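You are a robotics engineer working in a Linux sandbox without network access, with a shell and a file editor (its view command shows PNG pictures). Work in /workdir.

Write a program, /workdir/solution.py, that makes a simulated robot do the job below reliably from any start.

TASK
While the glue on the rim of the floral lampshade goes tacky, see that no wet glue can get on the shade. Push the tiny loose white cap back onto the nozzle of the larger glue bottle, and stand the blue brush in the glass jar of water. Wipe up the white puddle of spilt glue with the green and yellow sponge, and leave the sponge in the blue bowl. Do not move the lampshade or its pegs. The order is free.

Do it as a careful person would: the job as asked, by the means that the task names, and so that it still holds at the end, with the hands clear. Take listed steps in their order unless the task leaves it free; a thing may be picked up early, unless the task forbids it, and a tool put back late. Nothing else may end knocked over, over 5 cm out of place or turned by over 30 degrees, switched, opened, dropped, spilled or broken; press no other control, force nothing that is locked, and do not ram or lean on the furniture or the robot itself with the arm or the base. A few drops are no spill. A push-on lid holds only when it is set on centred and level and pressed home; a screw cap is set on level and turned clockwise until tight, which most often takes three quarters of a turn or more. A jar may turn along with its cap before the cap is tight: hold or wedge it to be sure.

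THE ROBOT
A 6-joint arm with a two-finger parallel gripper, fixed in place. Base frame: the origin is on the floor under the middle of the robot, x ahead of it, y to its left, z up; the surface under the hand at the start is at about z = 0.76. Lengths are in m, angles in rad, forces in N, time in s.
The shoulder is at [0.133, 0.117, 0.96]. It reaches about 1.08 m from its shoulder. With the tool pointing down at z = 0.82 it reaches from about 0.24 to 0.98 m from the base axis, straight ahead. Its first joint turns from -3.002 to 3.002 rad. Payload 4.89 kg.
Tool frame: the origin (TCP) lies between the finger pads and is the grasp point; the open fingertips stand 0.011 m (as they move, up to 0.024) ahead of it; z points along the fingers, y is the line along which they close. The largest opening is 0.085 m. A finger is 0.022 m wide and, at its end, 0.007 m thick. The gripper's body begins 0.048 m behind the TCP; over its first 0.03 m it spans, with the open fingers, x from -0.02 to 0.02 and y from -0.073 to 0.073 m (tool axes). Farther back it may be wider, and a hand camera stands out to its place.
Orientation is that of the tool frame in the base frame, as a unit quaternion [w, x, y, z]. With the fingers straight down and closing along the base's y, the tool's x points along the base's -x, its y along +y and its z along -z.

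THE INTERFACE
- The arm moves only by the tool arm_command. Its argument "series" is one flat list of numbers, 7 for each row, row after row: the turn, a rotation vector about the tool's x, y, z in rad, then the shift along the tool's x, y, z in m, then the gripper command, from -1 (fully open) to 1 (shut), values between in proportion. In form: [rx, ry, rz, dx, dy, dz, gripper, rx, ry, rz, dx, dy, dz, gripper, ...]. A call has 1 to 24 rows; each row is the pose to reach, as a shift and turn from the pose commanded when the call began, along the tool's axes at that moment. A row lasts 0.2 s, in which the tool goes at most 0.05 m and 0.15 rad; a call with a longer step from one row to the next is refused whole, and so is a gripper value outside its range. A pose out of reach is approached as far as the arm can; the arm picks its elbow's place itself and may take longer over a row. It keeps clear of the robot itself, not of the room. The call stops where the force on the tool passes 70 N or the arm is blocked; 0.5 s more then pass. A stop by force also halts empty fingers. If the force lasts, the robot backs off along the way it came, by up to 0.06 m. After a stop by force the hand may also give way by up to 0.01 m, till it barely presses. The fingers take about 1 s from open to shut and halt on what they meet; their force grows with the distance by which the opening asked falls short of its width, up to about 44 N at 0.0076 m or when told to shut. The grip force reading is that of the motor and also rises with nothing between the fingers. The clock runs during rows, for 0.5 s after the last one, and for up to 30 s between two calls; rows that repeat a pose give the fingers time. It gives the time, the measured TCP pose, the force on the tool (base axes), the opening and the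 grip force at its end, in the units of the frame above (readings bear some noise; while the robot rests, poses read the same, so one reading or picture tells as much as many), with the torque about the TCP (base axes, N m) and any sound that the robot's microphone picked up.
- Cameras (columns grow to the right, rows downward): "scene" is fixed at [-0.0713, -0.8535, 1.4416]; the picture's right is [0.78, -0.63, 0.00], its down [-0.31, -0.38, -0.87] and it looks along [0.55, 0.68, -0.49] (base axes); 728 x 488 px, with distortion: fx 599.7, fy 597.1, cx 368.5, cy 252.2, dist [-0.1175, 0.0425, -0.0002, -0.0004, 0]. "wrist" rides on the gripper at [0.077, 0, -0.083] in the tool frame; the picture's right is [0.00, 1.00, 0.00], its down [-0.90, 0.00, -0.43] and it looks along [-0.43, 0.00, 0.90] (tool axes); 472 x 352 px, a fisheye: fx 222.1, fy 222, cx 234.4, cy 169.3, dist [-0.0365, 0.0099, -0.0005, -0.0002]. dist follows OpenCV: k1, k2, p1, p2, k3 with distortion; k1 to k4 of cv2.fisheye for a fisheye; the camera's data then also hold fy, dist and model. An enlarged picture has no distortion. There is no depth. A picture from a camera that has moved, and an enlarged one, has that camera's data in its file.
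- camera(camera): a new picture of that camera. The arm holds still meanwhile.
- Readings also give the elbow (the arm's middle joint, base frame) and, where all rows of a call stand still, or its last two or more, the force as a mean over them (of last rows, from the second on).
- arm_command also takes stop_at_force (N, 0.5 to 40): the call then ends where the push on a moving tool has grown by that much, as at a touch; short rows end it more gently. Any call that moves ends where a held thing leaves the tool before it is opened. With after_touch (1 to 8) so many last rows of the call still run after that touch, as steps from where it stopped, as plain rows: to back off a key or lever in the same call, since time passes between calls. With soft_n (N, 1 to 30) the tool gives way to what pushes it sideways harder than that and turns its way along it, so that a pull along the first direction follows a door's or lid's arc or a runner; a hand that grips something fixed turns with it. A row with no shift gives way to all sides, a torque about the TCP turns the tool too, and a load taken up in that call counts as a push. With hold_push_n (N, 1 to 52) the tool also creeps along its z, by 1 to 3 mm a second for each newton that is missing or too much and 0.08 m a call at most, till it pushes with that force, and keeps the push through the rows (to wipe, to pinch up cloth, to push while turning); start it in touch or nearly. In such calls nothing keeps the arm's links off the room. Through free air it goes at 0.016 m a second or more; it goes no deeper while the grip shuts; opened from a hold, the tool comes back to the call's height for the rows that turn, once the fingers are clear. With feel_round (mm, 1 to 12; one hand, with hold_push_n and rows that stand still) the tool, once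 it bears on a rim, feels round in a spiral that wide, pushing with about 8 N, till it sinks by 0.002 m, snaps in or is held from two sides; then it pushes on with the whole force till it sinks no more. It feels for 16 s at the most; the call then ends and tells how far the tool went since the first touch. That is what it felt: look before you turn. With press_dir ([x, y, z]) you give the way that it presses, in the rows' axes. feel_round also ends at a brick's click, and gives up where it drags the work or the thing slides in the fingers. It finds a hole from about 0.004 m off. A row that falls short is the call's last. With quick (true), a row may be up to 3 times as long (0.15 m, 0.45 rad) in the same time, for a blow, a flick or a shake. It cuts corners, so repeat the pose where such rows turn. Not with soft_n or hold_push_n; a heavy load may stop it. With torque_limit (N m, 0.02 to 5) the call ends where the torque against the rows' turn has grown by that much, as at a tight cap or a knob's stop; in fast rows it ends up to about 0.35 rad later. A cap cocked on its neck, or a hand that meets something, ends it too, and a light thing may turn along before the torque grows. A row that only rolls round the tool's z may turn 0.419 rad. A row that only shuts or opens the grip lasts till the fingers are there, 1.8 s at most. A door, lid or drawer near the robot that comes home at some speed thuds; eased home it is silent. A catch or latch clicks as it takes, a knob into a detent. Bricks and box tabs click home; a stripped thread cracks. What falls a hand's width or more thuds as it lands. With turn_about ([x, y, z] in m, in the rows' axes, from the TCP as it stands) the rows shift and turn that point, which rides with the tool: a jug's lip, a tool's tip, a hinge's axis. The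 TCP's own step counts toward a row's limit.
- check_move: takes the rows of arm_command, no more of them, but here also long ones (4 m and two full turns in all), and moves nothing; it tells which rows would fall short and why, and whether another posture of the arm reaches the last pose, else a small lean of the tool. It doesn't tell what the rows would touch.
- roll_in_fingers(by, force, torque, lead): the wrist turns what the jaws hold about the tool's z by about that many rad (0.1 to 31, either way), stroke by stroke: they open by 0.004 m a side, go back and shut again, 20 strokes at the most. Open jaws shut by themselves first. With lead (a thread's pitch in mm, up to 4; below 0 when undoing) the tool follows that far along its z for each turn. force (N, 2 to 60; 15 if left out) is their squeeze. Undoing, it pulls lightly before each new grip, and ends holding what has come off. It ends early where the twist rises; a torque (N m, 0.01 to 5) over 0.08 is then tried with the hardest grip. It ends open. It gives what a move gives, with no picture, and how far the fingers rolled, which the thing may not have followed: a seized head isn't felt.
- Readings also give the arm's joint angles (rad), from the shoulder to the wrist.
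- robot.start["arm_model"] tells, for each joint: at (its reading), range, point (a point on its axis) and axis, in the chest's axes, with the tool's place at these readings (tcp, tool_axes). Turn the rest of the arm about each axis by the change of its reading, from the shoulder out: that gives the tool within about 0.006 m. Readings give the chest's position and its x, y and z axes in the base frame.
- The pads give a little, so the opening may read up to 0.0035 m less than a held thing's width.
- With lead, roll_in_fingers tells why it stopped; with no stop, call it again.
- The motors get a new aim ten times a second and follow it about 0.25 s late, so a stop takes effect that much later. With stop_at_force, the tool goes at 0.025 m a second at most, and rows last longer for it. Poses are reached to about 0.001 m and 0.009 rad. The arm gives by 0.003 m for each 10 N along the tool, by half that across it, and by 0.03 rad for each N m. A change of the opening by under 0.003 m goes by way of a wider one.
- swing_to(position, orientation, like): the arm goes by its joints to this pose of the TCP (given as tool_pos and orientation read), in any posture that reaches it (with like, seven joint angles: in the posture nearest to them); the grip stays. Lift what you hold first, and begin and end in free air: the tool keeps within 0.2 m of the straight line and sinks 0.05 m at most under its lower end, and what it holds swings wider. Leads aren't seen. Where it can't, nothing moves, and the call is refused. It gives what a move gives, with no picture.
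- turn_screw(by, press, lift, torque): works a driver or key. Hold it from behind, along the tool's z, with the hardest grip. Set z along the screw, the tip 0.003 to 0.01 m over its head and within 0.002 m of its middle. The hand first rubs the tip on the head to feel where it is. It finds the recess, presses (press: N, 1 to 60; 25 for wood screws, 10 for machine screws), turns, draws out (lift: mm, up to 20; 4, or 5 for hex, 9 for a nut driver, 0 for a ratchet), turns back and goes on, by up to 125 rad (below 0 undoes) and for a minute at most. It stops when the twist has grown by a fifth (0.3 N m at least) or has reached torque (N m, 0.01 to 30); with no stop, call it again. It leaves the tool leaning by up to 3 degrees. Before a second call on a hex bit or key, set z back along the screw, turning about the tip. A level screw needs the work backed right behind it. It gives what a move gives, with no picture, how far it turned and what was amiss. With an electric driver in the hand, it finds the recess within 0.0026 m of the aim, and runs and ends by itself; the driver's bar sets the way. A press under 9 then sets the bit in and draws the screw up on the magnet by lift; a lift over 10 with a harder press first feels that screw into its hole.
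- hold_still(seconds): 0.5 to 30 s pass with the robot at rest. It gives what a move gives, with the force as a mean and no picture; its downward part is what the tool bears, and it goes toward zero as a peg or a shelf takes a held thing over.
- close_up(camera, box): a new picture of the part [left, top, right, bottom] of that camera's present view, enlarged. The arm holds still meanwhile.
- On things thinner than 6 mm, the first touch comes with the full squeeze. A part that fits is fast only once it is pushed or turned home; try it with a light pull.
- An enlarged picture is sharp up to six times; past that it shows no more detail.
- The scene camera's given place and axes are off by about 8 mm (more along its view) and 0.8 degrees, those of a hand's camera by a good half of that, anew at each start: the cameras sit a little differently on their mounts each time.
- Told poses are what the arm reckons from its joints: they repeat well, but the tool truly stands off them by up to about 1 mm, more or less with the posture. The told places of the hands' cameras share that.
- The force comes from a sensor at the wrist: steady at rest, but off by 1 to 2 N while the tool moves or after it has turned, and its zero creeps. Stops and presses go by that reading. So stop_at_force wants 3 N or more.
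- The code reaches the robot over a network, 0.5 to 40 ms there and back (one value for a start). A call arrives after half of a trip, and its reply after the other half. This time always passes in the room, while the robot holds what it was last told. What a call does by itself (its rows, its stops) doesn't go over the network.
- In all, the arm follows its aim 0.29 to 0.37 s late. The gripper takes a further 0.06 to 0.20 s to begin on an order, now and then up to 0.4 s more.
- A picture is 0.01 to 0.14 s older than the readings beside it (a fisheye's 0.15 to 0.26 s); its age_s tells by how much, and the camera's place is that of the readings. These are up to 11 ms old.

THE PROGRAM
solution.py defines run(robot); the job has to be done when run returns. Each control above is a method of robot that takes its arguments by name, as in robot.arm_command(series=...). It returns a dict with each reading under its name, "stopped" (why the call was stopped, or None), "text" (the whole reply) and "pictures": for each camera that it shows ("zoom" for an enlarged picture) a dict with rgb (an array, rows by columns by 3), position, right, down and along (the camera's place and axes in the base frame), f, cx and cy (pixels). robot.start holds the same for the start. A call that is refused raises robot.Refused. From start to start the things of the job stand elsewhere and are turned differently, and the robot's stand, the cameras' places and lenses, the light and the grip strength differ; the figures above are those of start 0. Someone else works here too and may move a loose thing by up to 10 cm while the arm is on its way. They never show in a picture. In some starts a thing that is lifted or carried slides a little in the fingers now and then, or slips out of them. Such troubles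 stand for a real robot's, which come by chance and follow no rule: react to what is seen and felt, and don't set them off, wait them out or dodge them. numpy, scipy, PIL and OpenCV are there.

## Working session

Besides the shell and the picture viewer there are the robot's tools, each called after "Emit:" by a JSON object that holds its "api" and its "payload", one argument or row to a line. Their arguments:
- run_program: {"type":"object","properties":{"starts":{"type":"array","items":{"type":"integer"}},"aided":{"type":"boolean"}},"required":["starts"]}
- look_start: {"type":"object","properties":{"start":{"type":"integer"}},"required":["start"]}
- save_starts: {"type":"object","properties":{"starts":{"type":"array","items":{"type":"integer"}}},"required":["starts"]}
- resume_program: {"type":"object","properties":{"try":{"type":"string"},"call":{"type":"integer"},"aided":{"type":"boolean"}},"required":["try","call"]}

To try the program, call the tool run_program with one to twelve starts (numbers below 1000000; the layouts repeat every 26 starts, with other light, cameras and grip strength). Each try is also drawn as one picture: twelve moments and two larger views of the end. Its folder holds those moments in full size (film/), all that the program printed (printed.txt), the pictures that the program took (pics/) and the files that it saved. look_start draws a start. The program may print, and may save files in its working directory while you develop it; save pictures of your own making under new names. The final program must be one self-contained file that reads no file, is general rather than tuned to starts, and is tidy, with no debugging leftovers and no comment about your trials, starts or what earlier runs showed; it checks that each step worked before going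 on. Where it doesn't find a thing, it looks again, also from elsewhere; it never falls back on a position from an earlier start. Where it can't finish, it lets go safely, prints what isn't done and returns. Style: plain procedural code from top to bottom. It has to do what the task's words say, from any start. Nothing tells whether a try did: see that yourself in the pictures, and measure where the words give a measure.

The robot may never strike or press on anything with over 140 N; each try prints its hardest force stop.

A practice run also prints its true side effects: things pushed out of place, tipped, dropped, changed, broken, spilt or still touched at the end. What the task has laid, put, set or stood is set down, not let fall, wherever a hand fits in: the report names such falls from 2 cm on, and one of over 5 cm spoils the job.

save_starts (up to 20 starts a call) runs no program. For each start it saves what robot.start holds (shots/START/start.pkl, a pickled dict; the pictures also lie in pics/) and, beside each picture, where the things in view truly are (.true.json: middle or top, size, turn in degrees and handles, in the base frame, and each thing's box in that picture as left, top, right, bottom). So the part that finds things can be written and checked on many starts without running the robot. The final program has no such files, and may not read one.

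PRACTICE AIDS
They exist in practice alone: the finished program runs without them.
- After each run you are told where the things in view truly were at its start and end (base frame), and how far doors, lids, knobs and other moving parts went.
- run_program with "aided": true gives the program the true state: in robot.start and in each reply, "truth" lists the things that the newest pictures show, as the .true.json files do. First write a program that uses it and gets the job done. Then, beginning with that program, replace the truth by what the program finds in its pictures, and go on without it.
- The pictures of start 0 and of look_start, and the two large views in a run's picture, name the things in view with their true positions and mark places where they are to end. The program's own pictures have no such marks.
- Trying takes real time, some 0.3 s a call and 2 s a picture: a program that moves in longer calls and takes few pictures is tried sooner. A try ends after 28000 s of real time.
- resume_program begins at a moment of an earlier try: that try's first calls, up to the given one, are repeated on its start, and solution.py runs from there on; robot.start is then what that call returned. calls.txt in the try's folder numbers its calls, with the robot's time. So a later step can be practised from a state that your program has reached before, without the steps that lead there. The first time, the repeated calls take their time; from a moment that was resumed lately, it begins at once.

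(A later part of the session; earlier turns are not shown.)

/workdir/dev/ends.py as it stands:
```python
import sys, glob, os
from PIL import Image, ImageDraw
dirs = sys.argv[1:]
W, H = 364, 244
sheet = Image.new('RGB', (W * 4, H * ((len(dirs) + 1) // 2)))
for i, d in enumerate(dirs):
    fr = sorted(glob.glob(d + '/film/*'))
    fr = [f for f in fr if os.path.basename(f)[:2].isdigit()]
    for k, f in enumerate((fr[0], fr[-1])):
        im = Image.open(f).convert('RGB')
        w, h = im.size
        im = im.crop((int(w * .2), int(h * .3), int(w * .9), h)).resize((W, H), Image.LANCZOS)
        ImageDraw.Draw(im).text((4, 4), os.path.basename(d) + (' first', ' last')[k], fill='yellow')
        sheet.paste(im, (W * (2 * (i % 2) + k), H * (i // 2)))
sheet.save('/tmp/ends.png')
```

Emit:
{"api": "run_program", "payload": {
  "starts": [424,425,426,427,428,429,430]
}}

```text
start 424: the program ran to its end; ended at 507 s after 399 calls; force stops 0; side effects: none; picture: runs/049_start424/film.png
truly, at the start (base frame, m): glue nozzle middle [0.913, -0.19, 0.919], turned 113.0 degrees; glue brush middle [0.442, -0.173, 0.764], turned -97.0 degrees; brush jar middle [0.599, -0.235, 0.805], turned -2.0 degrees; sponge middle [0.62, -0.48, 0.776]; water bowl middle [0.407, -0.462, 0.783], turned -171.0 degrees
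truly, at the end (base frame, m): glue nozzle middle [0.914, -0.19, 0.919], turned 113.0 degrees; glue brush middle [0.611, -0.215, 0.854], turned -120.0 degrees; brush jar middle [0.599, -0.235, 0.805], turned -2.0 degrees; sponge middle [0.408, -0.463, 0.79]; water bowl middle [0.407, -0.462, 0.783], turned -171.0 degrees; tucking tool middle [0.686, -0.382, 0.765], turned -65.0 degrees; double-sided tape roll middle [0.7, -0.18, 0.766], turned -90.0 degrees
truly, parts that move: peg lever turns from 0 (shut) to 15 (open) degrees: 7.3 at the start, 7.3 to 7.3 on the way, 7.3 at the end; peg lever turns from 0 (shut) to 15 (open) degrees: 7.3 at the start, 7.3 to 7.3 on the way, 7.3 at the end; peg lever turns from 0 (shut) to 15 (open) degrees: 7.3 at the start, 7.3 to 7.3 on the way, 7.3 at the end; peg lever turns from 0 (shut) to 15 (open) degrees: -0 at the start, -0 to -0 on the way, -0 at the end; peg lever turns from 0 (shut) to 15 (open) degrees: 7.3 at the start, 7.3 to 7.3 on the way, 7.3 at the end; kit box lid turns from 0 (shut) to 170 (open) degrees: 0 at the start, 0 to 0 on the way, 0 at the end; peg lever turns from 0 (shut) to 15 (open) degrees: 7.3 at the start, 7.3 to 7.3 on the way, 7.3 at the end; lamp switch turns from -11 (shut) to 11 (open) degrees: -11 at the start, -11 to -11 on the way, -11 at the end
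Setback: a move ended early: the thing has left the fingers
Setback: a move ended early: the thing has left the fingers
Setback: the brush is not where it was
All done.

start 425: the program ran to its end; ended at 366 s after 282 calls; force stops 0; side effects: none; picture: runs/049_start425/film.png
truly, at the start (base frame, m): glue nozzle middle [0.755, -0.223, 0.919], turned -150.0 degrees; glue brush middle [0.301, -0.412, 0.764], turned 125.0 degrees; brush jar middle [0.56, -0.27, 0.805], turned -90.0 degrees; sponge middle [0.57, -0.48, 0.776]; water bowl middle [0.355, -0.607, 0.783], turned -114.0 degrees; tucking tool middle [0.636, -0.381, 0.765], turned -65.0 degrees
truly, at the end (base frame, m): glue nozzle middle [0.755, -0.223, 0.919], turned -150.0 degrees; glue brush middle [0.561, -0.269, 0.858], turned -75.0 degrees; brush jar middle [0.56, -0.27, 0.805], turned -90.0 degrees; sponge middle [0.356, -0.609, 0.791]; water bowl middle [0.355, -0.607, 0.783], turned -114.0 degrees; nozzle cap middle [0.755, -0.223, 0.934], turned -75.0 degrees; large glue bottle middle [0.755, -0.223, 0.834], turned -150.0 degrees; tucking tool middle [0.636, -0.381, 0.765], turned -65.0 degrees; double-sided tape roll middle [0.65, -0.18, 0.766], turned -90.0 degrees; clothes peg middle [0.757, -0.639, 0.91], turned 17.0 degrees
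truly, parts that move: kit box lid turns from 0 (shut) to 170 (open) degrees: 0 at the start, 0 to 0 on the way, 0 at the end; peg lever turns from 0 (shut) to 15 (open) degrees: 7.3 at the start, 7.3 to 7.3 on the way, 7.3 at the end; peg lever turns from 0 (shut) to 15 (open) degrees: 7.3 at the start, 7.3 to 7.3 on the way, 7.3 at the end; peg lever turns from 0 (shut) to 15 (open) degrees: 7.3 at the start, 7.3 to 7.3 on the way, 7.3 at the end; peg lever turns from 0 (shut) to 15 (open) degrees: 7.3 at the start, 7.3 to 7.3 on the way, 7.3 at the end; peg lever turns from 0 (shut) to 15 (open) degrees: -0 at the start, -0 to -0 on the way, -0 at the end; lamp switch turns from -11 (shut) to 11 (open) degrees: -11 at the start, -11 to -11 on the way, -11 at the end; peg lever turns from 0 (shut) to 15 (open) degrees: 7.3 at the start, -0 to 7.3 on the way, 7.3 at the end
Setback: the brush is not where it was
All done.

start 426: the program ran to its end; ended at 321 s after 231 calls; force stops 0; side effects: none; picture: runs/049_start426/film.png
truly, at the start (base frame, m): glue nozzle middle [0.699, -0.55, 0.919], turned 90.0 degrees; glue brush middle [0.357, -0.174, 0.764], turned 176.0 degrees; brush jar middle [0.546, -0.283, 0.805], turned -101.0 degrees; sponge middle [0.57, -0.53, 0.776]; water bowl middle [0.344, -0.764, 0.783], turned 41.0 degrees
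truly, at the end (base frame, m): glue nozzle middle [0.699, -0.55, 0.919], turned 90.0 degrees; glue brush middle [0.525, -0.284, 0.846], turned -2.0 degrees; brush jar middle [0.546, -0.283, 0.805], turned -101.0 degrees; sponge middle [0.345, -0.764, 0.79]; water bowl middle [0.344, -0.764, 0.783], turned 41.0 degrees; nozzle cap middle [0.699, -0.55, 0.934], turned -90.0 degrees; tucking tool middle [0.636, -0.432, 0.765], turned -65.0 degrees; double-sided tape roll middle [0.65, -0.23, 0.766], turned -90.0 degrees; large glue bottle middle [0.699, -0.55, 0.834], turned 90.0 degrees
truly, parts that move: peg lever turns from 0 (shut) to 15 (open) degrees: 7.3 at the start, 7.3 to 7.3 on the way, 7.3 at the end; peg lever turns from 0 (shut) to 15 (open) degrees: 7.3 at the start, 7.3 to 7.3 on the way, 7.3 at the end; peg lever turns from 0 (shut) to 15 (open) degrees: 7.3 at the start, 7.3 to 7.3 on the way, 7.3 at the end; peg lever turns from 0 (shut) to 15 (open) degrees: 7.3 at the start, 7.3 to 7.3 on the way, 7.3 at the end; kit box lid turns from 0 (shut) to 170 (open) degrees: 0 at the start, 0 to 0 on the way, 0 at the end; peg lever turns from 0 (shut) to 15 (open) degrees: 7.3 at the start, 7.3 to 7.3 on the way, 7.3 at the end; lamp switch turns from -11 (shut) to 11 (open) degrees: -11 at the start, -11 to -11 on the way, -11 at the end; peg lever turns from 0 (shut) to 15 (open) degrees: -0 at the start, -0 to -0 on the way, -0 at the end
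All done.

start 427: the program ran to its end; ended at 472 s after 355 calls; force stops 0; side effects: none; picture: runs/049_start427/film.png
truly, at the start (base frame, m): glue nozzle middle [0.674, -0.331, 0.919], turned 95.0 degrees; glue brush middle [0.288, -0.423, 0.764], turned -96.0 degrees; brush jar middle [0.56, -0.32, 0.805], turned -90.0 degrees; sponge middle [0.538, -0.551, 0.776]; water bowl middle [0.441, -0.771, 0.783], turned 135.0 degrees; light bulb middle [0.865, 0.05, 1.087], turned -90.0 degrees; shade ring middle [0.865, 0.05, 1.03], turned -90.0 degrees; lining panel middle [0.635, -0.05, 0.76], turned -86.0 degrees; double-sided tape roll middle [0.65, -0.23, 0.766], turned -90.0 degrees; large glue bottle middle [0.674, -0.331, 0.834], turned 95.0 degrees; wooden lamp base middle [0.865, 0.05, 0.909], turned -90.0 degrees; swing tag middle [0.61, 0.14, 0.76], turned -10.0 degrees; tucking tool middle [0.636, -0.432, 0.765], turned -65.0 degrees
truly, at the end (base frame, m): glue nozzle middle [0.674, -0.331, 0.919], turned 95.0 degrees; glue brush middle [0.56, -0.321, 0.858], turned 90.0 degrees; brush jar middle [0.56, -0.32, 0.805], turned -90.0 degrees; sponge middle [0.44, -0.772, 0.79]; water bowl middle [0.441, -0.771, 0.783], turned 135.0 degrees; nozzle cap middle [0.674, -0.331, 0.934], turned -61.0 degrees; large glue bottle middle [0.674, -0.331, 0.834], turned 95.0 degrees; tucking tool middle [0.636, -0.432, 0.765], turned -65.0 degrees; double-sided tape roll middle [0.65, -0.23, 0.766], turned -90.0 degrees
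truly, parts that move: peg lever turns from 0 (shut) to 15 (open) degrees: 7.3 at the start, 7.3 to 7.3 on the way, 7.3 at the end; peg lever turns from 0 (shut) to 15 (open) degrees: 7.3 at the start, 7.3 to 7.3 on the way, 7.3 at the end; peg lever turns from 0 (shut) to 15 (open) degrees: 7.3 at the start, 7.3 to 7.3 on the way, 7.3 at the end; peg lever turns from 0 (shut) to 15 (open) degrees: 7.3 at the start, 7.3 to 7.3 on the way, 7.3 at the end; kit box lid turns from 0 (shut) to 170 (open) degrees: 0 at the start, 0 to 0 on the way, 0 at the end; peg lever turns from 0 (shut) to 15 (open) degrees: 7.3 at the start, 7.3 to 7.3 on the way, 7.3 at the end; lamp switch turns from -11 (shut) to 11 (open) degrees: -11 at the start, -11 to -11 on the way, -11 at the end; peg lever turns from 0 (shut) to 15 (open) degrees: -0 at the start, -0 to -0 on the way, -0 at the end
Setback: a move ended early: the thing has left the fingers
Setback: a move ended early: the thing has left the fingers
All done.

start 428: the program ran to its end; ended at 435 s after 340 calls; force stops 0; side effects: none; picture: runs/049_start428/film.png
truly, at the start (base frame, m): glue nozzle middle [0.759, -0.31, 0.919], turned -130.0 degrees; glue brush middle [0.309, -0.513, 0.764], turned 76.0 degrees; brush jar middle [0.535, -0.344, 0.805], turned 172.0 degrees; sponge middle [0.712, -0.558, 0.776]; water bowl middle [0.392, -0.746, 0.783], turned -17.0 degrees; light bulb middle [0.865, 0.1, 1.087], turned -90.0 degrees; shade ring middle [0.865, 0.1, 1.03], turned -90.0 degrees; lining panel middle [0.635, 0.0, 0.76], turned -86.0 degrees; swing tag middle [0.61, 0.19, 0.76], turned -10.0 degrees
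truly, at the end (base frame, m): glue nozzle middle [0.76, -0.308, 0.919], turned -129.0 degrees; glue brush middle [0.535, -0.341, 0.858], turned -105.0 degrees; brush jar middle [0.535, -0.344, 0.805], turned 172.0 degrees; sponge middle [0.384, -0.747, 0.794]; water bowl middle [0.392, -0.746, 0.783], turned -17.0 degrees; nozzle cap middle [0.76, -0.308, 0.934], turned -15.0 degrees; large glue bottle middle [0.76, -0.308, 0.834], turned -129.0 degrees; tucking tool middle [0.636, -0.382, 0.765], turned -65.0 degrees; double-sided tape roll middle [0.65, -0.18, 0.766], turned -90.0 degrees; clothes peg middle [0.757, -0.639, 0.91], turned 17.0 degrees; kit box lid middle [0.922, -0.389, 0.914], turned to 0.0 degrees (shut 0.0, open 170.0)
truly, parts that move: lamp switch turns from -11 (shut) to 11 (open) degrees: -11 at the start, -11 to -11 on the way, -11 at the end; kit box lid turns from 0 (shut) to 170 (open) degrees: 0 at the start, 0 to 0 on the way, 0 at the end; peg lever turns from 0 (shut) to 15 (open) degrees: 7.3 at the start, 7.3 to 7.3 on the way, 7.3 at the end; peg lever turns from 0 (shut) to 15 (open) degrees: 7.3 at the start, 7.3 to 7.3 on the way, 7.3 at the end; peg lever turns from 0 (shut) to 15 (open) degrees: 7.3 at the start, 7.3 to 7.3 on the way, 7.3 at the end; peg lever turns from 0 (shut) to 15 (open) degrees: -0 at the start, -0 to -0 on the way, -0 at the end; peg lever turns from 0 (shut) to 15 (open) degrees: 7.3 at the start, 7.3 to 7.3 on the way, 7.3 at the end; peg lever turns from 0 (shut) to 15 (open) degrees: 7.3 at the start, -0 to 7.3 on the way, 7.3 at the end
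Setback: a move ended early: the thing has left the fingers
Setback: a move ended early: the thing has left the fingers
All done.

start 429: the program ran to its end; ended at 306 s after 230 calls; force stops 0; side effects: none; picture: runs/049_start429/film.png
truly, at the start (base frame, m): glue nozzle middle [0.753, -0.235, 0.919], turned -33.0 degrees; glue brush middle [0.427, -0.11, 0.764], turned -161.0 degrees; brush jar middle [0.56, -0.27, 0.805], turned -90.0 degrees; sponge middle [0.57, -0.48, 0.776]; water bowl middle [0.461, -0.751, 0.783], turned 144.0 degrees; light bulb middle [0.865, 0.1, 1.087], turned -90.0 degrees; shade ring middle [0.865, 0.1, 1.03], turned -90.0 degrees; lining panel middle [0.635, 0.0, 0.76], turned -86.0 degrees; swing tag middle [0.61, 0.19, 0.76], turned -10.0 degrees; lamp switch middle [0.815, 0.1, 0.796], turned to -11.0 degrees (shut -11.0, open 11.0); ink pad lid middle [0.62, 0.296, 0.775], turned to -0.0 degrees (shut 0.0, open 115.0)
truly, at the end (base frame, m): glue nozzle middle [0.751, -0.235, 0.919], turned -33.0 degrees; glue brush middle [0.536, -0.276, 0.854], turned 15.0 degrees; brush jar middle [0.56, -0.27, 0.805], turned -90.0 degrees; sponge middle [0.456, -0.752, 0.792]; water bowl middle [0.461, -0.751, 0.783], turned 144.0 degrees; nozzle cap middle [0.751, -0.235, 0.934], turned -107.0 degrees; large glue bottle middle [0.751, -0.235, 0.834], turned -33.0 degrees; tucking tool middle [0.636, -0.382, 0.765], turned -65.0 degrees; double-sided tape roll middle [0.65, -0.18, 0.766], turned -90.0 degrees; clothes peg middle [0.757, -0.639, 0.91], turned 17.0 degrees
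truly, parts that move: lamp switch turns from -11 (shut) to 11 (open) degrees: -11 at the start, -11 to -11 on the way, -11 at the end; ink pad lid turns from 0 (shut) to 115 (open) degrees: -0 at the start, -0 to -0 on the way, -0 at the end; kit box lid turns from 0 (shut) to 170 (open) degrees: 0 at the start, 0 to 0 on the way, 0 at the end; peg lever turns from 0 (shut) to 15 (open) degrees: 7.3 at the start, 7.3 to 7.3 on the way, 7.3 at the end; peg lever turns from 0 (shut) to 15 (open) degrees: 7.3 at the start, 7.3 to 7.3 on the way, 7.3 at the end; peg lever turns from 0 (shut) to 15 (open) degrees: 7.3 at the start, 7.3 to 7.3 on the way, 7.3 at the end; peg lever turns from 0 (shut) to 15 (open) degrees: 7.3 at the start, 7.3 to 7.3 on the way, 7.3 at the end; peg lever turns from 0 (shut) to 15 (open) degrees: -0 at the start, -0 to -0 on the way, -0 at the end
All done.

start 430: the program ran to its end; ended at 324 s after 234 calls; force stops 0; side effects: none; picture: runs/049_start430/film.png
truly, at the start (base frame, m): glue nozzle middle [0.745, -0.338, 0.919], turned 18.0 degrees; glue brush middle [0.349, -0.361, 0.764], turned -49.0 degrees; brush jar middle [0.56, -0.27, 0.805], turned -90.0 degrees; sponge middle [0.558, -0.496, 0.776]; water bowl middle [0.352, -0.64, 0.783], turned 10.0 degrees; light bulb middle [0.865, 0.1, 1.087], turned -90.0 degrees; shade ring middle [0.865, 0.1, 1.03], turned -90.0 degrees; double-sided tape roll middle [0.65, -0.18, 0.766], turned -90.0 degrees; lining panel middle [0.635, 0.0, 0.76], turned -86.0 degrees; large glue bottle middle [0.745, -0.338, 0.834], turned 18.0 degrees; lamp switch middle [0.815, 0.1, 0.796], turned to -11.0 degrees (shut -11.0, open 11.0); tucking tool middle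 [0.636, -0.381, 0.765], turned -65.0 degrees; wooden lamp base middle [0.865, 0.1, 0.909], turned -90.0 degrees; kit box lid middle [0.922, -0.389, 0.914], turned to 0.0 degrees (shut 0.0, open 170.0); lampshade kit box middle [0.937, -0.37, 0.914], turned -52.0 degrees
truly, at the end (base frame, m): glue nozzle middle [0.743, -0.337, 0.919], turned 18.0 degrees; glue brush middle [0.559, -0.27, 0.858], turned -145.0 degrees; brush jar middle [0.56, -0.27, 0.805], turned -90.0 degrees; sponge middle [0.351, -0.641, 0.79]; water bowl middle [0.352, -0.64, 0.783], turned 10.0 degrees; nozzle cap middle [0.743, -0.337, 0.934], turned -90.0 degrees; large glue bottle middle [0.743, -0.337, 0.834], turned 18.0 degrees; tucking tool middle [0.636, -0.381, 0.765], turned -65.0 degrees; double-sided tape roll middle [0.65, -0.18, 0.766], turned -90.0 degrees; clothes peg middle [0.757, -0.639, 0.91], turned 17.0 degrees; kit box lid middle [0.922, -0.389, 0.914], turned to 0.0 degrees (shut 0.0, open 170.0)
truly, parts that move: lamp switch turns from -11 (shut) to 11 (open) degrees: -11 at the start, -11 to -11 on the way, -11 at the end; kit box lid turns from 0 (shut) to 170 (open) degrees: 0 at the start, 0 to 0 on the way, 0 at the end; peg lever turns from 0 (shut) to 15 (open) degrees: 7.3 at the start, 7.3 to 7.3 on the way, 7.3 at the end; peg lever turns from 0 (shut) to 15 (open) degrees: 7.3 at the start, 7.3 to 7.3 on the way, 7.3 at the end; peg lever turns from 0 (shut) to 15 (open) degrees: 7.3 at the start, 7.3 to 7.3 on the way, 7.3 at the end; peg lever turns from 0 (shut) to 15 (open) degrees: 7.3 at the start, 7.3 to 7.3 on the way, 7.3 at the end; peg lever turns from 0 (shut) to 15 (open) degrees: -0 at the start, -0 to -0 on the way, -0 at the end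; peg lever turns from 0 (shut) to 15 (open) degrees: 7.3 at the start, 7.3 to 7.3 on the way, 7.3 at the end
All done.
```

```bash
cd /workdir && cmp solution.py dev/final_047.py && echo same && python3 dev/ends.py runs/049_start4?? && for s in 424 425 427 428; do echo "== $s"; cat runs/049_start$s/printed.txt; grep -n -i "left the\|thud\|snap\|click" runs/049_start$s/calls.txt | cut -c1-220; done; ls runs/049_start424; head -5 runs/049_start424/calls.txt | cut -c1-300
```

```text
same
== 424
Setback: a move ended early: the thing has left the fingers
Setback: a move ended early: the thing has left the fingers
Setback: the brush is not where it was
All done.
== 425
Setback: the brush is not where it was
All done.
== 427
Setback: a move ended early: the thing has left the fingers
Setback: a move ended early: the thing has left the fingers
All done.
== 428
Setback: a move ended early: the thing has left the fingers
Setback: a move ended early: the thing has left the fingers
All done.
calls.txt
film
film.png
pics
printed.txt
solution.py
1 0.9 s arm_command
2 2.8 s arm_command
3 3.9 s hold_still
4 3.9 s camera
5 4.9 s arm_command
```

View /tmp/ends.png

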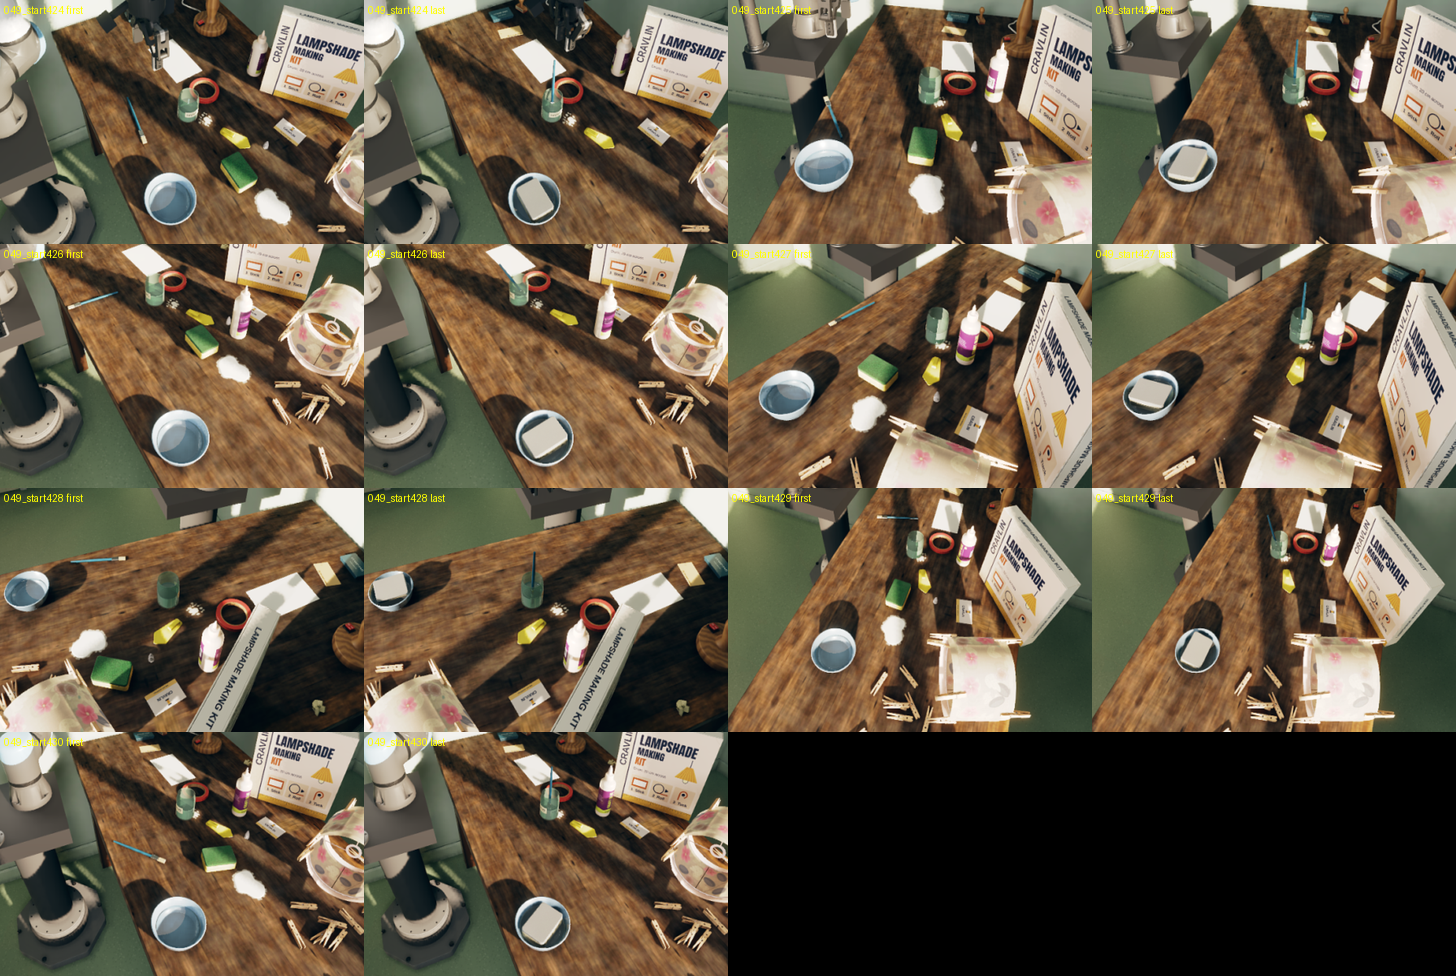

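View /workdir/runs/049_start424/film.png

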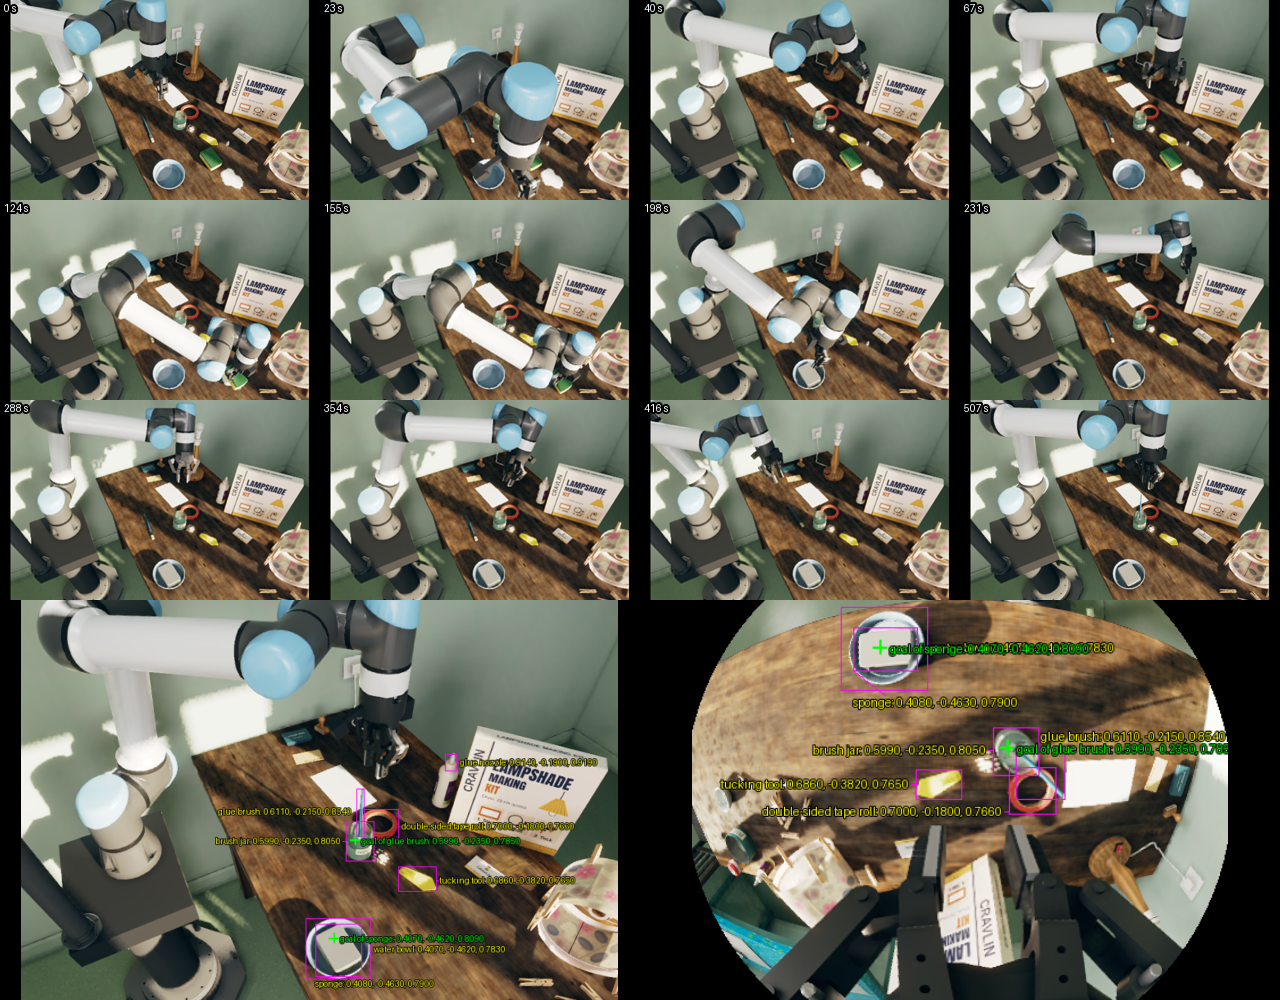

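```bash
cd /workdir && ls runs/049_start424/film | head -20; for s in 424 427 428; do echo "== $s"; ls runs/049_start$s/pics | grep png | tr '\n' ' '; echo; done; awk '{print $1":"$2":"$4}' runs/049_start424/calls.txt | grep -v arm_command | tr '\n' ' '
```

```text
00_0s.png
01_23s.png
02_40s.png
03_67s.png
04_124s.png
05_155s.png
06_198s.png
07_231s.png
08_288s.png
09_354s.png
10_416s.png
11_507s.png
== 424
000_scene.png 000_wrist.png 004_wrist.png 008_wrist.png 011_wrist.png 015_wrist.png 018_wrist.png 022_wrist.png 025_wrist.png 028_wrist.png 032_wrist.png 035_wrist.png 039_wrist.png 042_wrist.png 046_wrist.png 049_wrist.png 052_wrist.png 056_wrist.png 059_wrist.png 063_wrist.png 066_wrist.png 069_wrist.png 073_wrist.png 076_wrist.png 080_wrist.png 083_wrist.png 087_wrist.png 090_wrist.png 094_wrist.png 097_wrist.png 103_wrist.png 104_zoom.png 111_wrist.png 139_wrist.png 140_zoom.png 144_wrist.png 145_zoom.png 153_wrist.png 159_wrist.png 164_wrist.png 168_wrist.png 169_zoom.png 174_wrist.png 175_zoom.png 180_wrist.png 181_zoom.png 189_wrist.png 195_wrist.png 196_zoom.png 215_wrist.png 216_zoom.png 225_wrist.png 239_wrist.png 243_wrist.png 248_wrist.png 253_wrist.png 257_wrist.png 261_wrist.png 266_wrist.png 267_zoom.png 271_wrist.png 272_zoom.png 277_wrist.png 278_zoom.png 286_wrist.png 300_wrist.png 305_wrist.png 310_wrist.png 315_wrist.png 319_wrist.png 323_wrist.png 327_wrist.png 328_zoom.png 333_wrist.png 334_zoom.png 338_wrist.png 339_zoom.png 348_wrist.png 354_wrist.png 355_zoom.png 359_wrist.png 360_zoom.png 364_wrist.png 365_zoom.png 370_wrist.png 374_wrist.png 379_wrist.png 383_wrist.png 384_zoom.png 389_wrist.png 390_zoom.png 394_wrist.png 395_zoom.png 403_wrist.png 411_wrist.png 412_zoom.png 416_wrist.png 423_wrist.png 429_wrist.png 433_wrist.png 437_wrist.png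 
== 427
000_scene.png 000_wrist.png 004_wrist.png 008_wrist.png 011_wrist.png 015_wrist.png 018_wrist.png 022_wrist.png 025_wrist.png 028_wrist.png 032_wrist.png 035_wrist.png 039_wrist.png 042_wrist.png 046_wrist.png 049_wrist.png 052_wrist.png 056_wrist.png 059_wrist.png 063_wrist.png 066_wrist.png 069_wrist.png 073_wrist.png 076_wrist.png 080_wrist.png 083_wrist.png 087_wrist.png 090_wrist.png 094_wrist.png 097_wrist.png 103_wrist.png 104_zoom.png 111_wrist.png 141_wrist.png 142_zoom.png 146_wrist.png 147_zoom.png 155_wrist.png 162_wrist.png 166_wrist.png 170_wrist.png 171_zoom.png 176_wrist.png 177_zoom.png 182_wrist.png 183_zoom.png 191_wrist.png 203_wrist.png 204_zoom.png 208_wrist.png 209_zoom.png 214_wrist.png 219_wrist.png 223_wrist.png 228_wrist.png 229_zoom.png 233_wrist.png 234_zoom.png 238_wrist.png 239_zoom.png 248_wrist.png 255_wrist.png 256_zoom.png 274_wrist.png 275_zoom.png 289_wrist.png 290_zoom.png 299_wrist.png 311_wrist.png 315_wrist.png 319_wrist.png 324_wrist.png 328_wrist.png 334_wrist.png 338_wrist.png 339_zoom.png 343_wrist.png 344_zoom.png 350_wrist.png 351_zoom.png 359_wrist.png 366_wrist.png 367_zoom.png 371_wrist.png 377_wrist.png 383_wrist.png 388_wrist.png 392_wrist.png 
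== 428
000_scene.png 000_wrist.png 004_wrist.png 008_wrist.png 011_wrist.png 015_wrist.png 018_wrist.png 022_wrist.png 025_wrist.png 028_wrist.png 032_wrist.png 035_wrist.png 039_wrist.png 042_wrist.png 046_wrist.png 049_wrist.png 052_wrist.png 056_wrist.png 059_wrist.png 063_wrist.png 066_wrist.png 069_wrist.png 073_wrist.png 076_wrist.png 080_wrist.png 083_wrist.png 087_wrist.png 090_wrist.png 094_wrist.png 097_wrist.png 103_wrist.png 104_zoom.png 111_wrist.png 139_wrist.png 140_zoom.png 145_wrist.png 146_zoom.png 153_wrist.png 160_wrist.png 164_wrist.png 169_wrist.png 170_zoom.png 174_wrist.png 175_zoom.png 181_wrist.png 182_zoom.png 189_wrist.png 196_wrist.png 197_zoom.png 215_wrist.png 216_zoom.png 225_wrist.png 237_wrist.png 241_wrist.png 246_wrist.png 251_wrist.png 255_wrist.png 260_wrist.png 264_wrist.png 265_zoom.png 269_wrist.png 270_zoom.png 275_wrist.png 276_zoom.png 284_wrist.png 296_wrist.png 300_wrist.png 304_wrist.png 310_wrist.png 314_wrist.png 318_wrist.png 322_wrist.png 323_zoom.png 328_wrist.png 329_zoom.png 333_wrist.png 334_zoom.png 342_wrist.png 349_wrist.png 350_zoom.png 354_wrist.png 360_wrist.png 367_wrist.png 371_wrist.png 375_wrist.png 
3:3.9:hold_still 4:3.9:camera 6:5.9:hold_still 7:5.9:camera 9:9.0:hold_still 10:9.0:camera 12:11.1:hold_still 13:11.1:camera 15:14.2:hold_still 16:14.2:camera 18:16.2:hold_still 19:16.2:camera 21:18.9:hold_still 22:18.9:camera 24:20.9:hold_still 25:20.9:camera 27:23.8:hold_still 28:23.8:camera 30:25.9:hold_still 31:25.9:camera 33:29.6:hold_still 34:29.6:camera 36:31.6:hold_still 37:31.7:camera 39:34.4:hold_still 40:34.4:camera 42:36.6:hold_still 43:36.7:camera 45:39.1:hold_still 46:39.1:camera 48:41.2:hold_still 49:41.2:camera 51:43.7:hold_still 52:43.8:camera 54:45.8:hold_still 55:45.8:camera 57:48.5:hold_still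 58:48.5:camera 60:50.5:hold_still 61:50.5:camera 63:55.1:hold_still 64:55.1:camera 66:57.1:hold_still 67:57.2:camera 69:61.9:hold_still 70:61.9:camera 72:63.9:hold_still 73:64.0:camera 75:68.2:hold_still 76:68.2:camera 78:70.2:hold_still 79:70.3:camera 81:76.7:hold_still 82:76.7:camera 84:78.9:hold_still 85:78.9:camera 87:110.1:check_move 89:113.3:hold_still 90:113.4:camera 91:113.4:close_up 92:113.6:check_move 96:118.5:hold_still 97:118.5:camera 100:122.1:check_move 104:127.6:hold_still 106:133.5:hold_still 116:174.6:check_move 118:177.0:hold_still 119:177.1:camera 120:177.1:close_up 121:177.3:check_move 123:180.8:hold_still 124:180.8:camera 125:180.8:close_up 126:181.2:check_move 130:186.8:hold_still 131:187.8:hold_still 132:187.8:camera 135:191.6:check_move 137:193.8:hold_still 138:193.8:camera 139:193.9:check_move 141:198.6:hold_still 142:198.6:camera 143:198.8:check_move 145:205.0:hold_still 146:205.1:camera 147:205.1:close_up 148:205.2:check_move 150:209.0:hold_still 151:209.1:camera 152:209.1:close_up 154:211.2:check_move 156:214.8:hold_still 157:214.8:camera 158:214.8:close_up 159:215.5:check_move 164:221.2:hold_still 165:221.2:camera 168:224.1:check_move 170:229.6:hold_still 171:229.6:camera 172:229.7:close_up 173:230.1:check_move 176:232.8:hold_still 179:238.4:hold_still 181:243.5:hold_still 186:249.9:check_move 188:255.8:hold_still 189:255.8:camera 190:255.9:close_up 191:258.2:check_move 195:264.0:hold_still 197:265.9:hold_still 198:265.9:camera 201:268.7:check_move 203:271.6:hold_still 204:272.6:hold_still 205:274.1:hold_still 208:276.4:check_move 210:279.2:hold_still 211:279.2:camera 212:279.3:check_move 214:283.9:hold_still 215:284.0:camera 216:284.1:check_move 218:288.7:hold_still 219:288.7:camera 221:289.9:check_move 223:292.2:hold_still 224:292.2:camera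 225:292.3:check_move 227:296.9:hold_still 228:296.9:camera 229:297.0:check_move 231:301.7:hold_still 232:301.7:camera 233:303.0:check_move 235:305.6:hold_still 236:305.7:camera 237:305.7:close_up 238:305.8:check_move 240:310.5:hold_still 241:310.5:camera 242:310.5:close_up 243:314.4:check_move 245:319.3:hold_still 246:319.3:camera 247:319.4:close_up 248:321.7:check_move 252:327.3:hold_still 254:329.2:hold_still 255:329.2:camera 258:332.1:check_move 260:335.1:hold_still 261:336.1:hold_still 262:337.6:hold_still 265:339.9:check_move 267:342.8:hold_still 268:342.8:camera 269:343.0:check_move 272:350.3:hold_still 273:350.3:camera 274:350.4:check_move 276:354.3:hold_still 277:354.3:camera 279:355.6:check_move 281:357.6:hold_still 282:357.6:camera 283:357.7:check_move 285:362.4:hold_still 286:362.4:camera 287:362.5:check_move 289:367.1:hold_still 290:367.1:camera 291:368.5:check_move 293:371.2:hold_still 294:371.2:camera 295:371.2:close_up 296:371.4:check_move 298:376.0:hold_still 299:376.0:camera 300:376.1:close_up 301:379.7:check_move 303:386.0:hold_still 304:386.0:camera 305:386.0:close_up 306:388.6:check_move 310:394.4:hold_still 312:396.2:hold_still 313:396.2:camera 314:398.1:hold_still 316:401.6:check_move 318:403.5:hold_still 319:403.5:camera 320:403.5:close_up 321:404.1:check_move 323:408.4:hold_still 324:408.4:camera 325:408.4:close_up 326:408.5:check_move 328:413.2:hold_still 329:413.2:camera 330:413.2:close_up 331:413.8:check_move 333:417.3:hold_still 334:417.3:camera 335:417.4:check_move 337:422.0:hold_still 338:422.1:camera 339:422.1:check_move 342:430.2:hold_still 343:430.2:camera 344:431.8:check_move 346:434.9:hold_still 347:434.9:camera 348:434.9:close_up 349:435.0:check_move 351:439.7:hold_still 352:439.7:camera 353:439.7:close_up 354:443.7:check_move 356:449.8:hold_still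 357:449.8:camera 358:449.8:close_up 359:452.9:check_move 363:458.7:hold_still 365:460.6:hold_still 366:460.6:camera 369:463.5:check_move 372:474.7:hold_still 373:474.8:camera 374:474.8:close_up 375:475.3:check_move 377:477.1:hold_still 378:477.1:camera 381:486.2:hold_still 383:488.0:hold_still 384:488.0:camera 387:491.6:check_move 389:494.3:hold_still 390:494.3:camera 391:494.4:check_move 393:499.1:hold_still 394:499.1:camera 395:499.2:check_move 397:503.9:hold_still 398:503.9:camera 
```

```bash
cd /workdir && grep -n "^def " solution.py | tr '\n' ';' | cut -c1-5000; echo; sed -n '/^def cap_bottle/,$p' solution.py | head -5; tail -75 solution.py
```

```text
67:def unit(v):;71:def wrap(angle):;75:def heading(yaw):;79:def combinations(*values):;83:def axes(pose):;90:def pose_for(place, offset, yaw, tilt):;98:def shifted(pose, by):;104:def fingertip(width):;109:def hand_spheres(width):;122:def load_spheres():;134:def measure_arm(start):;148:def arm_spheres(poses):;173:def note(reply):;179:def measured():;186:def line(start, end, step=0.04, turn=0.13):;192:def rows(poses):;201:def slipped():;207:def follow(robot, poses, **options):;223:def move(robot, pose, step=0.04):;229:def touch(robot, pose, force, step=0.004):;237:def set_fingers(robot, opening):;247:def camera_pose(pic, mount=None):;254:def project(pic, points):;266:def rays(pic, pixels, mount=None):;278:def on_table(pic, pixels, mount=None):;283:def clear_view(pic, slack):;294:def prepare(pic):;300:def photo(robot):;307:def enlarge(robot, pic, points, margin):;318:def grid(area, cell, z=TABLE):;323:def around(point, reach):;327:def sample(pic, image, points):;333:def calibrate(pics):;369:def depth_map(one, other):;390:def raised_points(pics):;409:def balance_colours(pics):;416:def tint(pic, name):;431:def top_view(pics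, name, cells, share=0.5, least=1):;444:def round_candidates(pics, name, area):;467:def patches(pics, colour, height, area, cell=0.002):;482:def rings(name, foot, axis=UP):;490:def edges(pic, colour, blur):;501:def outline(pic, shape):;514:def support(pic, shape, colour, blur):;522:def fit_outline(pics, shape, colour, steps, rounds):;540:def stands(thing):;544:def fit_round(pics, name, thing, rounds, aloft=False):;559:def fit_loose_cap(pics, cap):;568:def spot_round(pics, name, area):;579:def spot_sponge(pics, area):;590:def handle_in_space(pics, area, heights):;605:def blue_lines(pics, area):;615:def spot_brush(pics, area):;628:def spot_puddle(pics, area):;642:def spot(pics, name, area=AREA):;651:def surface(name):;664:def ferrule_shift(pic, brush):;673:def refine(zooms, name):;698:def footprint(name):;703:def busy_places(but=None):;709:def apart_from(name, points, gap):;715:def map_obstacles(pics):;728:def clearance(poses, spheres, skip=(), down=False):;750:def tool_spheres():;754:def route(goal):;774:def travel(robot, goal):;783:def rate(poses, spheres, skip, lift):;791:def choose(robot, poses, costs, lift):;810:def look_over_table(robot):;827:def look_at(robot, name, point, distance, earlier=()):;840:def look_round(robot, name, point, distance, count):;847:def measure(robot, name):;859:def search(robot, name):;879:def locate(robot, name):;884:def hover_over(robot, name, plan, lift):;903:def confirm(robot, name, slack):;914:def branches(axis):;920:def in_hand(thing, pose):;926:def lowest(tilt):;931:def destination(name):;937:def close_on(robot, name, opening, least, most):;945:def let_go(robot):;955:def set_down(robot):;963:def set_aside(robot):;976:def plan_sponge_grasp(robot, lift):;985:def take_sponge(robot):;995:def plan_wiping(robot, glue):;1021:def rub(robot, glue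):;1039:def glue_left(robot):;1052:def wipe_puddle(robot):;1066:def plan_sponge_release(robot, lift):;1072:def sponge_in_bowl(robot):;1080:def leave_sponge(robot):;1099:def deliveries(name, held):;1114:def plan_delivery(robot, lift):;1118:def pinches(name):;1137:def plan_pinch(robot, name, lift):;1154:def pinch(robot, name, least, most):;1168:def set_cap_on(robot):;1186:def plan_press(robot, lift):;1192:def press_cap(robot):;1205:def cap_bottle(robot):;1217:def brush_has_slid(pic):;1241:def brush_in_jar(robot):;1261:def stand_brush(robot):;1288:def survey(robot):;1300:def withdraw(robot):;1304:def recover(robot):;1315:def works(robot, step):;1325:def free_hand(robot):;1331:def attempt(robot, step):;1342:def run(robot):;

def cap_bottle(robot):
    if 'cap' not in things or things['cap']['at'][2] < TABLE + 0.1:
        if not state['held']:
            locate(robot, 'bottle')
            pinch(robot, 'cap', 0.011, 0.031)
    move(robot, shifted(state['pose'], 0.06 * UP - 0.07 * axes(pose)[:, 2]), 0.02)
    if not brush_in_jar(robot):
        raise Setback('the brush does not show in the jar')


# ---------------------------------------------------------------- the whole job

def survey(robot):
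    move(robot, np.r_[state['pose'][:2], 1.16, 0, 0])
    pics = look_over_table(robot)
    calibrate(pics)
    pics = [prepare(pic) for pic in pics]
    balance_colours(pics)
    for name in ('bottle', 'jar', 'bowl', 'sponge', 'brush', 'cap', 'puddle'):
        for guess in spot(pics, name)[:1]:
            things[name] = guess
    map_obstacles(pics)


def withdraw(robot):
    travel(robot, np.r_[MIDDLE, 1.16, 0, 0])


def recover(robot):
    """After a setback, opens the fingers unless they hold something and rises to where the hand last travelled."""
    note(robot.hold_still(seconds=1))
    state['failed'].append(state['pose'])
    if slipped():
        let_go(robot)
    elif not state['held']:
        set_fingers(robot, max(state['opening'], 0.036))
    follow(robot, line(state['pose'], shifted(state['pose'], max(state['free'] - state['pose'][2], 0) * UP), 0.02))


def works(robot, step):
    try:
        step(robot)
        return True
    except (Setback, robot.Refused) as setback:
        print(f'Setback: {setback}')
        recover(robot)
        return False


def free_hand(robot):
    for step in (set_aside, set_aside, set_down):
        if state['held']:
            works(robot, step)


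def attempt(robot, step):
    """Tries a step until it works. A cap or a brush that has failed twice in one grasp is set down and taken anew."""
    for _ in range(8):
        held = state['held']
        if works(robot, step):
            return True
        if held and held is state['held'] and held['name'] != 'sponge':
            free_hand(robot)
    return False


def run(robot):
    state.update(arm=measure_arm(robot.start), reply=robot.start, pose=np.zeros(5), opening=WIDE, heard='',
                 mount=np.zeros(6), held=None, last={}, failed=[], free=TABLE)
    state['pose'], state['frame'] = measured()
    jobs = {wipe_puddle: 'wiping up the puddle', leave_sponge: 'leaving the sponge in the bowl',
            cap_bottle: 'capping the bottle', stand_brush: 'standing the brush in the jar'}
    if attempt(robot, survey):
        for step in list(jobs):
            if attempt(robot, step):
                del jobs[step]
            if step is not wipe_puddle:
                free_hand(robot)
        works(robot, withdraw)
    print('Not done: ' + ', '.join(jobs.values()) if jobs else 'All done.')
```

```bash
cd /workdir && cat > /tmp/sheet.py <<'E'
import sys
from PIL import Image, ImageDraw
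out=sys.argv[1]; files=sys.argv[2:]
W,H=295,220; n=5
im=Image.new('RGB',(W*n,H*((len(files)+n-1)//n)))
for i,f in enumerate(files):
    p=Image.open(f).convert('RGB'); p.thumbnail((W,H))
    ImageDraw.Draw(p).text((2,2),f.split('/')[1][-3:]+' '+f.split('/')[-1],fill=(255,255,0))
    im.paste(p,(i%n*W,i//n*H))
im.save(out)
E
a=runs/049_start424/pics; b=runs/049_start427/pics; c=runs/049_start428/pics
python3 /tmp/sheet.py /tmp/a.png $a/{196_zoom,216_zoom,225_wrist,239_wrist,267_zoom,286_wrist,300_wrist,328_zoom,348_wrist,355_zoom}.png $b/{183_zoom,191_wrist,204_zoom,214_wrist,229_zoom,248_wrist,290_zoom,299_wrist,311_wrist,339_zoom}.png $c/{216_zoom,225_wrist,237_wrist,265_zoom,284_wrist,296_wrist,323_zoom,342_wrist,350_zoom,354_wrist}.png
sed -n 1168,1286p solution.py
```

```text
def set_cap_on(robot):
    """Lowers the held cap over the nozzle, pushes it down and lets it go."""
    pose = hover_over(robot, 'bottle', plan_delivery, RAISED_BY['cap'])
    move(robot, shifted(pose, 0.028 * UP))
    note(robot.hold_still(seconds=0.5))
    pose = shifted(pose, (state['pose'] - measured()[0])[:3] * (1, 1, 0))
    move(robot, shifted(pose, 0.028 * UP))
    state['heard'] = ''
    if not touch(robot, shifted(pose, -0.008 * UP), 4, 0.002):
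        raise Setback('the cap did not meet the nozzle')
    if state['pose'][2] > pose[2] + 0.012:
        raise Setback('the cap met the nozzle off centre')
    touch(robot, shifted(state['pose'], -0.016 * UP), 22, 0.001)
    move(robot, shifted(state['pose'], 0.001 * UP))
    let_go(robot)
    move(robot, shifted(pose, 0.06 * UP))


def plan_press(robot, lift):
    yaw, tilt = combinations(YAWS, (0.0, -0.15, -0.3)).T
    poses = pose_for(destination('cap')[0] + SHAPES['cap'][-1][0] * UP, (0, 0, 0.024), yaw, tilt)
    return choose(robot, poses, rate(poses, hand_spheres(0.0), ['cap', 'bottle'], lift) - 15 * tilt, lift)


def press_cap(robot):
    """Presses a cap that sits loose on the nozzle home with the shut fingertips."""
    set_fingers(robot, 0.0)
    pose = hover_over(robot, 'bottle', plan_press, 0.04)
    there = touch(robot, shifted(pose, -0.005 * UP), 4, 0.002)
    if there:
        touch(robot, shifted(state['pose'], -0.018 * UP), 25, 0.001)
    move(robot, shifted(pose, 0.05 * UP), 0.02)
    if not there:
        del things['cap']
        raise Setback('the cap is not on the nozzle')


def cap_bottle(robot):
    if 'cap' not in things or things['cap']['at'][2] < TABLE + 0.1:
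        if not state['held']:
            locate(robot, 'bottle')
            pinch(robot, 'cap', 0.011, 0.031)
        set_cap_on(robot)
    if 'snap' not in state['heard']:
        press_cap(robot)
    if 'snap' not in state['heard']:
        raise Setback('the cap did not snap home')


def brush_has_slid(pic):
    """The steps in colour along the brush's head tell how it sits between the pads; a changed hold is kept in mind."""
    held, along = state['held'], np.arange(-0.0045, 0.055, 0.001)
    reach = ((0, 0, 0.02) - held['at']) @ held['axis']
    slide, swing = combinations(np.linspace(-0.02, 0.04, 61), np.linspace(-0.4, 0.4, 81)).T
    axis = Rotation.from_rotvec(np.outer(swing, (0, 1, 0))).apply(held['axis'])
    at = held['at'] + reach * held['axis'] - (reach + slide)[:, None] * axis
    strips = pic['pose'][:3] + (at[:, None] + along[:, None] * axis[:, None]) @ axes(pic['pose']).T
    colour = sample(pic, np.sqrt(pic['rgb'] * state['gain']), strips)[0]
    blue = np.clip(sample(pic, tint(pic, 'aqua'), strips)[0], 0, 1)
    slid = np.linalg.norm(at - held['at'], axis=1) > 0.007
    fits = blue[:, 52:].mean(1) - blue[:, 44:52].mean(1) - 8 * np.abs(slide) - 0.5 * np.abs(swing) - 0.25 * slid
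    for start, end in ((5, 27), (28, 48)):  # the bristles and the ferrule: each begins sharply and is even in colour
        step = np.linalg.norm(colour[:, start:start + 3].mean(1) - colour[:, start - 3:start].mean(1), axis=1)
        spread = np.linalg.norm(colour[:, start + 1:end].std(1), axis=1)
        fits += step / (step + 1.5) - spread / (spread + 1.5)
    best = np.argmax(fits)
    if fits[best] < 0.6:
        raise Setback('the brush does not show where the fingers should hold it')
    if slid[best]:
        held.update(at=at[best], axis=axis[best])
    return slid[best]


def brush_in_jar(robot):
    """Looks from three sides for the handle above the jar's rim; it must lead down into the jar."""
    jar = things['jar']['at']
    pics = look_round(robot, 'brush', jar + 0.12 * UP, 0.27, 3)
    handle = []
    for height in np.arange(0.105, 0.16, 0.01):
        cells = grid(around(jar, 0.07), 0.001, TABLE + height)
        blue = top_view(pics, 'blue', cells, 0) + top_view(pics, 'blue', cells, 0.5)
        if blue.max() > 0.5:
            handle.append(cells[blue > 0.8 * blue.max()].mean(0))
    if len(handle) < 3:
        return False
    axis = unit(handle[-1] - handle[0])
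    foot = handle[0] - axis * (handle[0][2] - TABLE - 0.005) / axis[2]
    inside = np.linalg.norm(((foot + handle[0]) / 2 - jar)[:2]) < 0.03
    if inside:
        things['brush'] = {'at': foot, 'axis': axis}
    return inside


def stand_brush(robot):
    if 'jar' not in things:
        search(robot, 'jar')
    if not state['held']:
        if 'brush' not in things and brush_in_jar(robot):
            return
        pinch(robot, 'brush', 0.004, 0.011)
    lift = RAISED_BY['brush']
    pose = hover_over(robot, 'jar', plan_delivery, lift)
    for _ in range(3):
        if not brush_has_slid(photo(robot)):
            break
        pose = plan_delivery(robot, lift)
        travel(robot, shifted(pose, lift * UP))
    if touch(robot, shifted(pose, 0.02 * UP), 3, 0.005):
        raise Setback('the brush met something on its way into the jar')
    if touch(robot, shifted(pose, -0.006 * UP), 3, 0.002):
        move(robot, shifted(state['pose'], 0.001 * UP))
    confirm(robot, 'jar', 0.012)
    let_go(robot)
    move(robot, shifted(state['pose'], 0.06 * UP - 0.07 * axes(pose)[:, 2]), 0.02)
    if not brush_in_jar(robot):
        raise Setback('the brush does not show in the jar')


# ---------------------------------------------------------------- the whole job
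```

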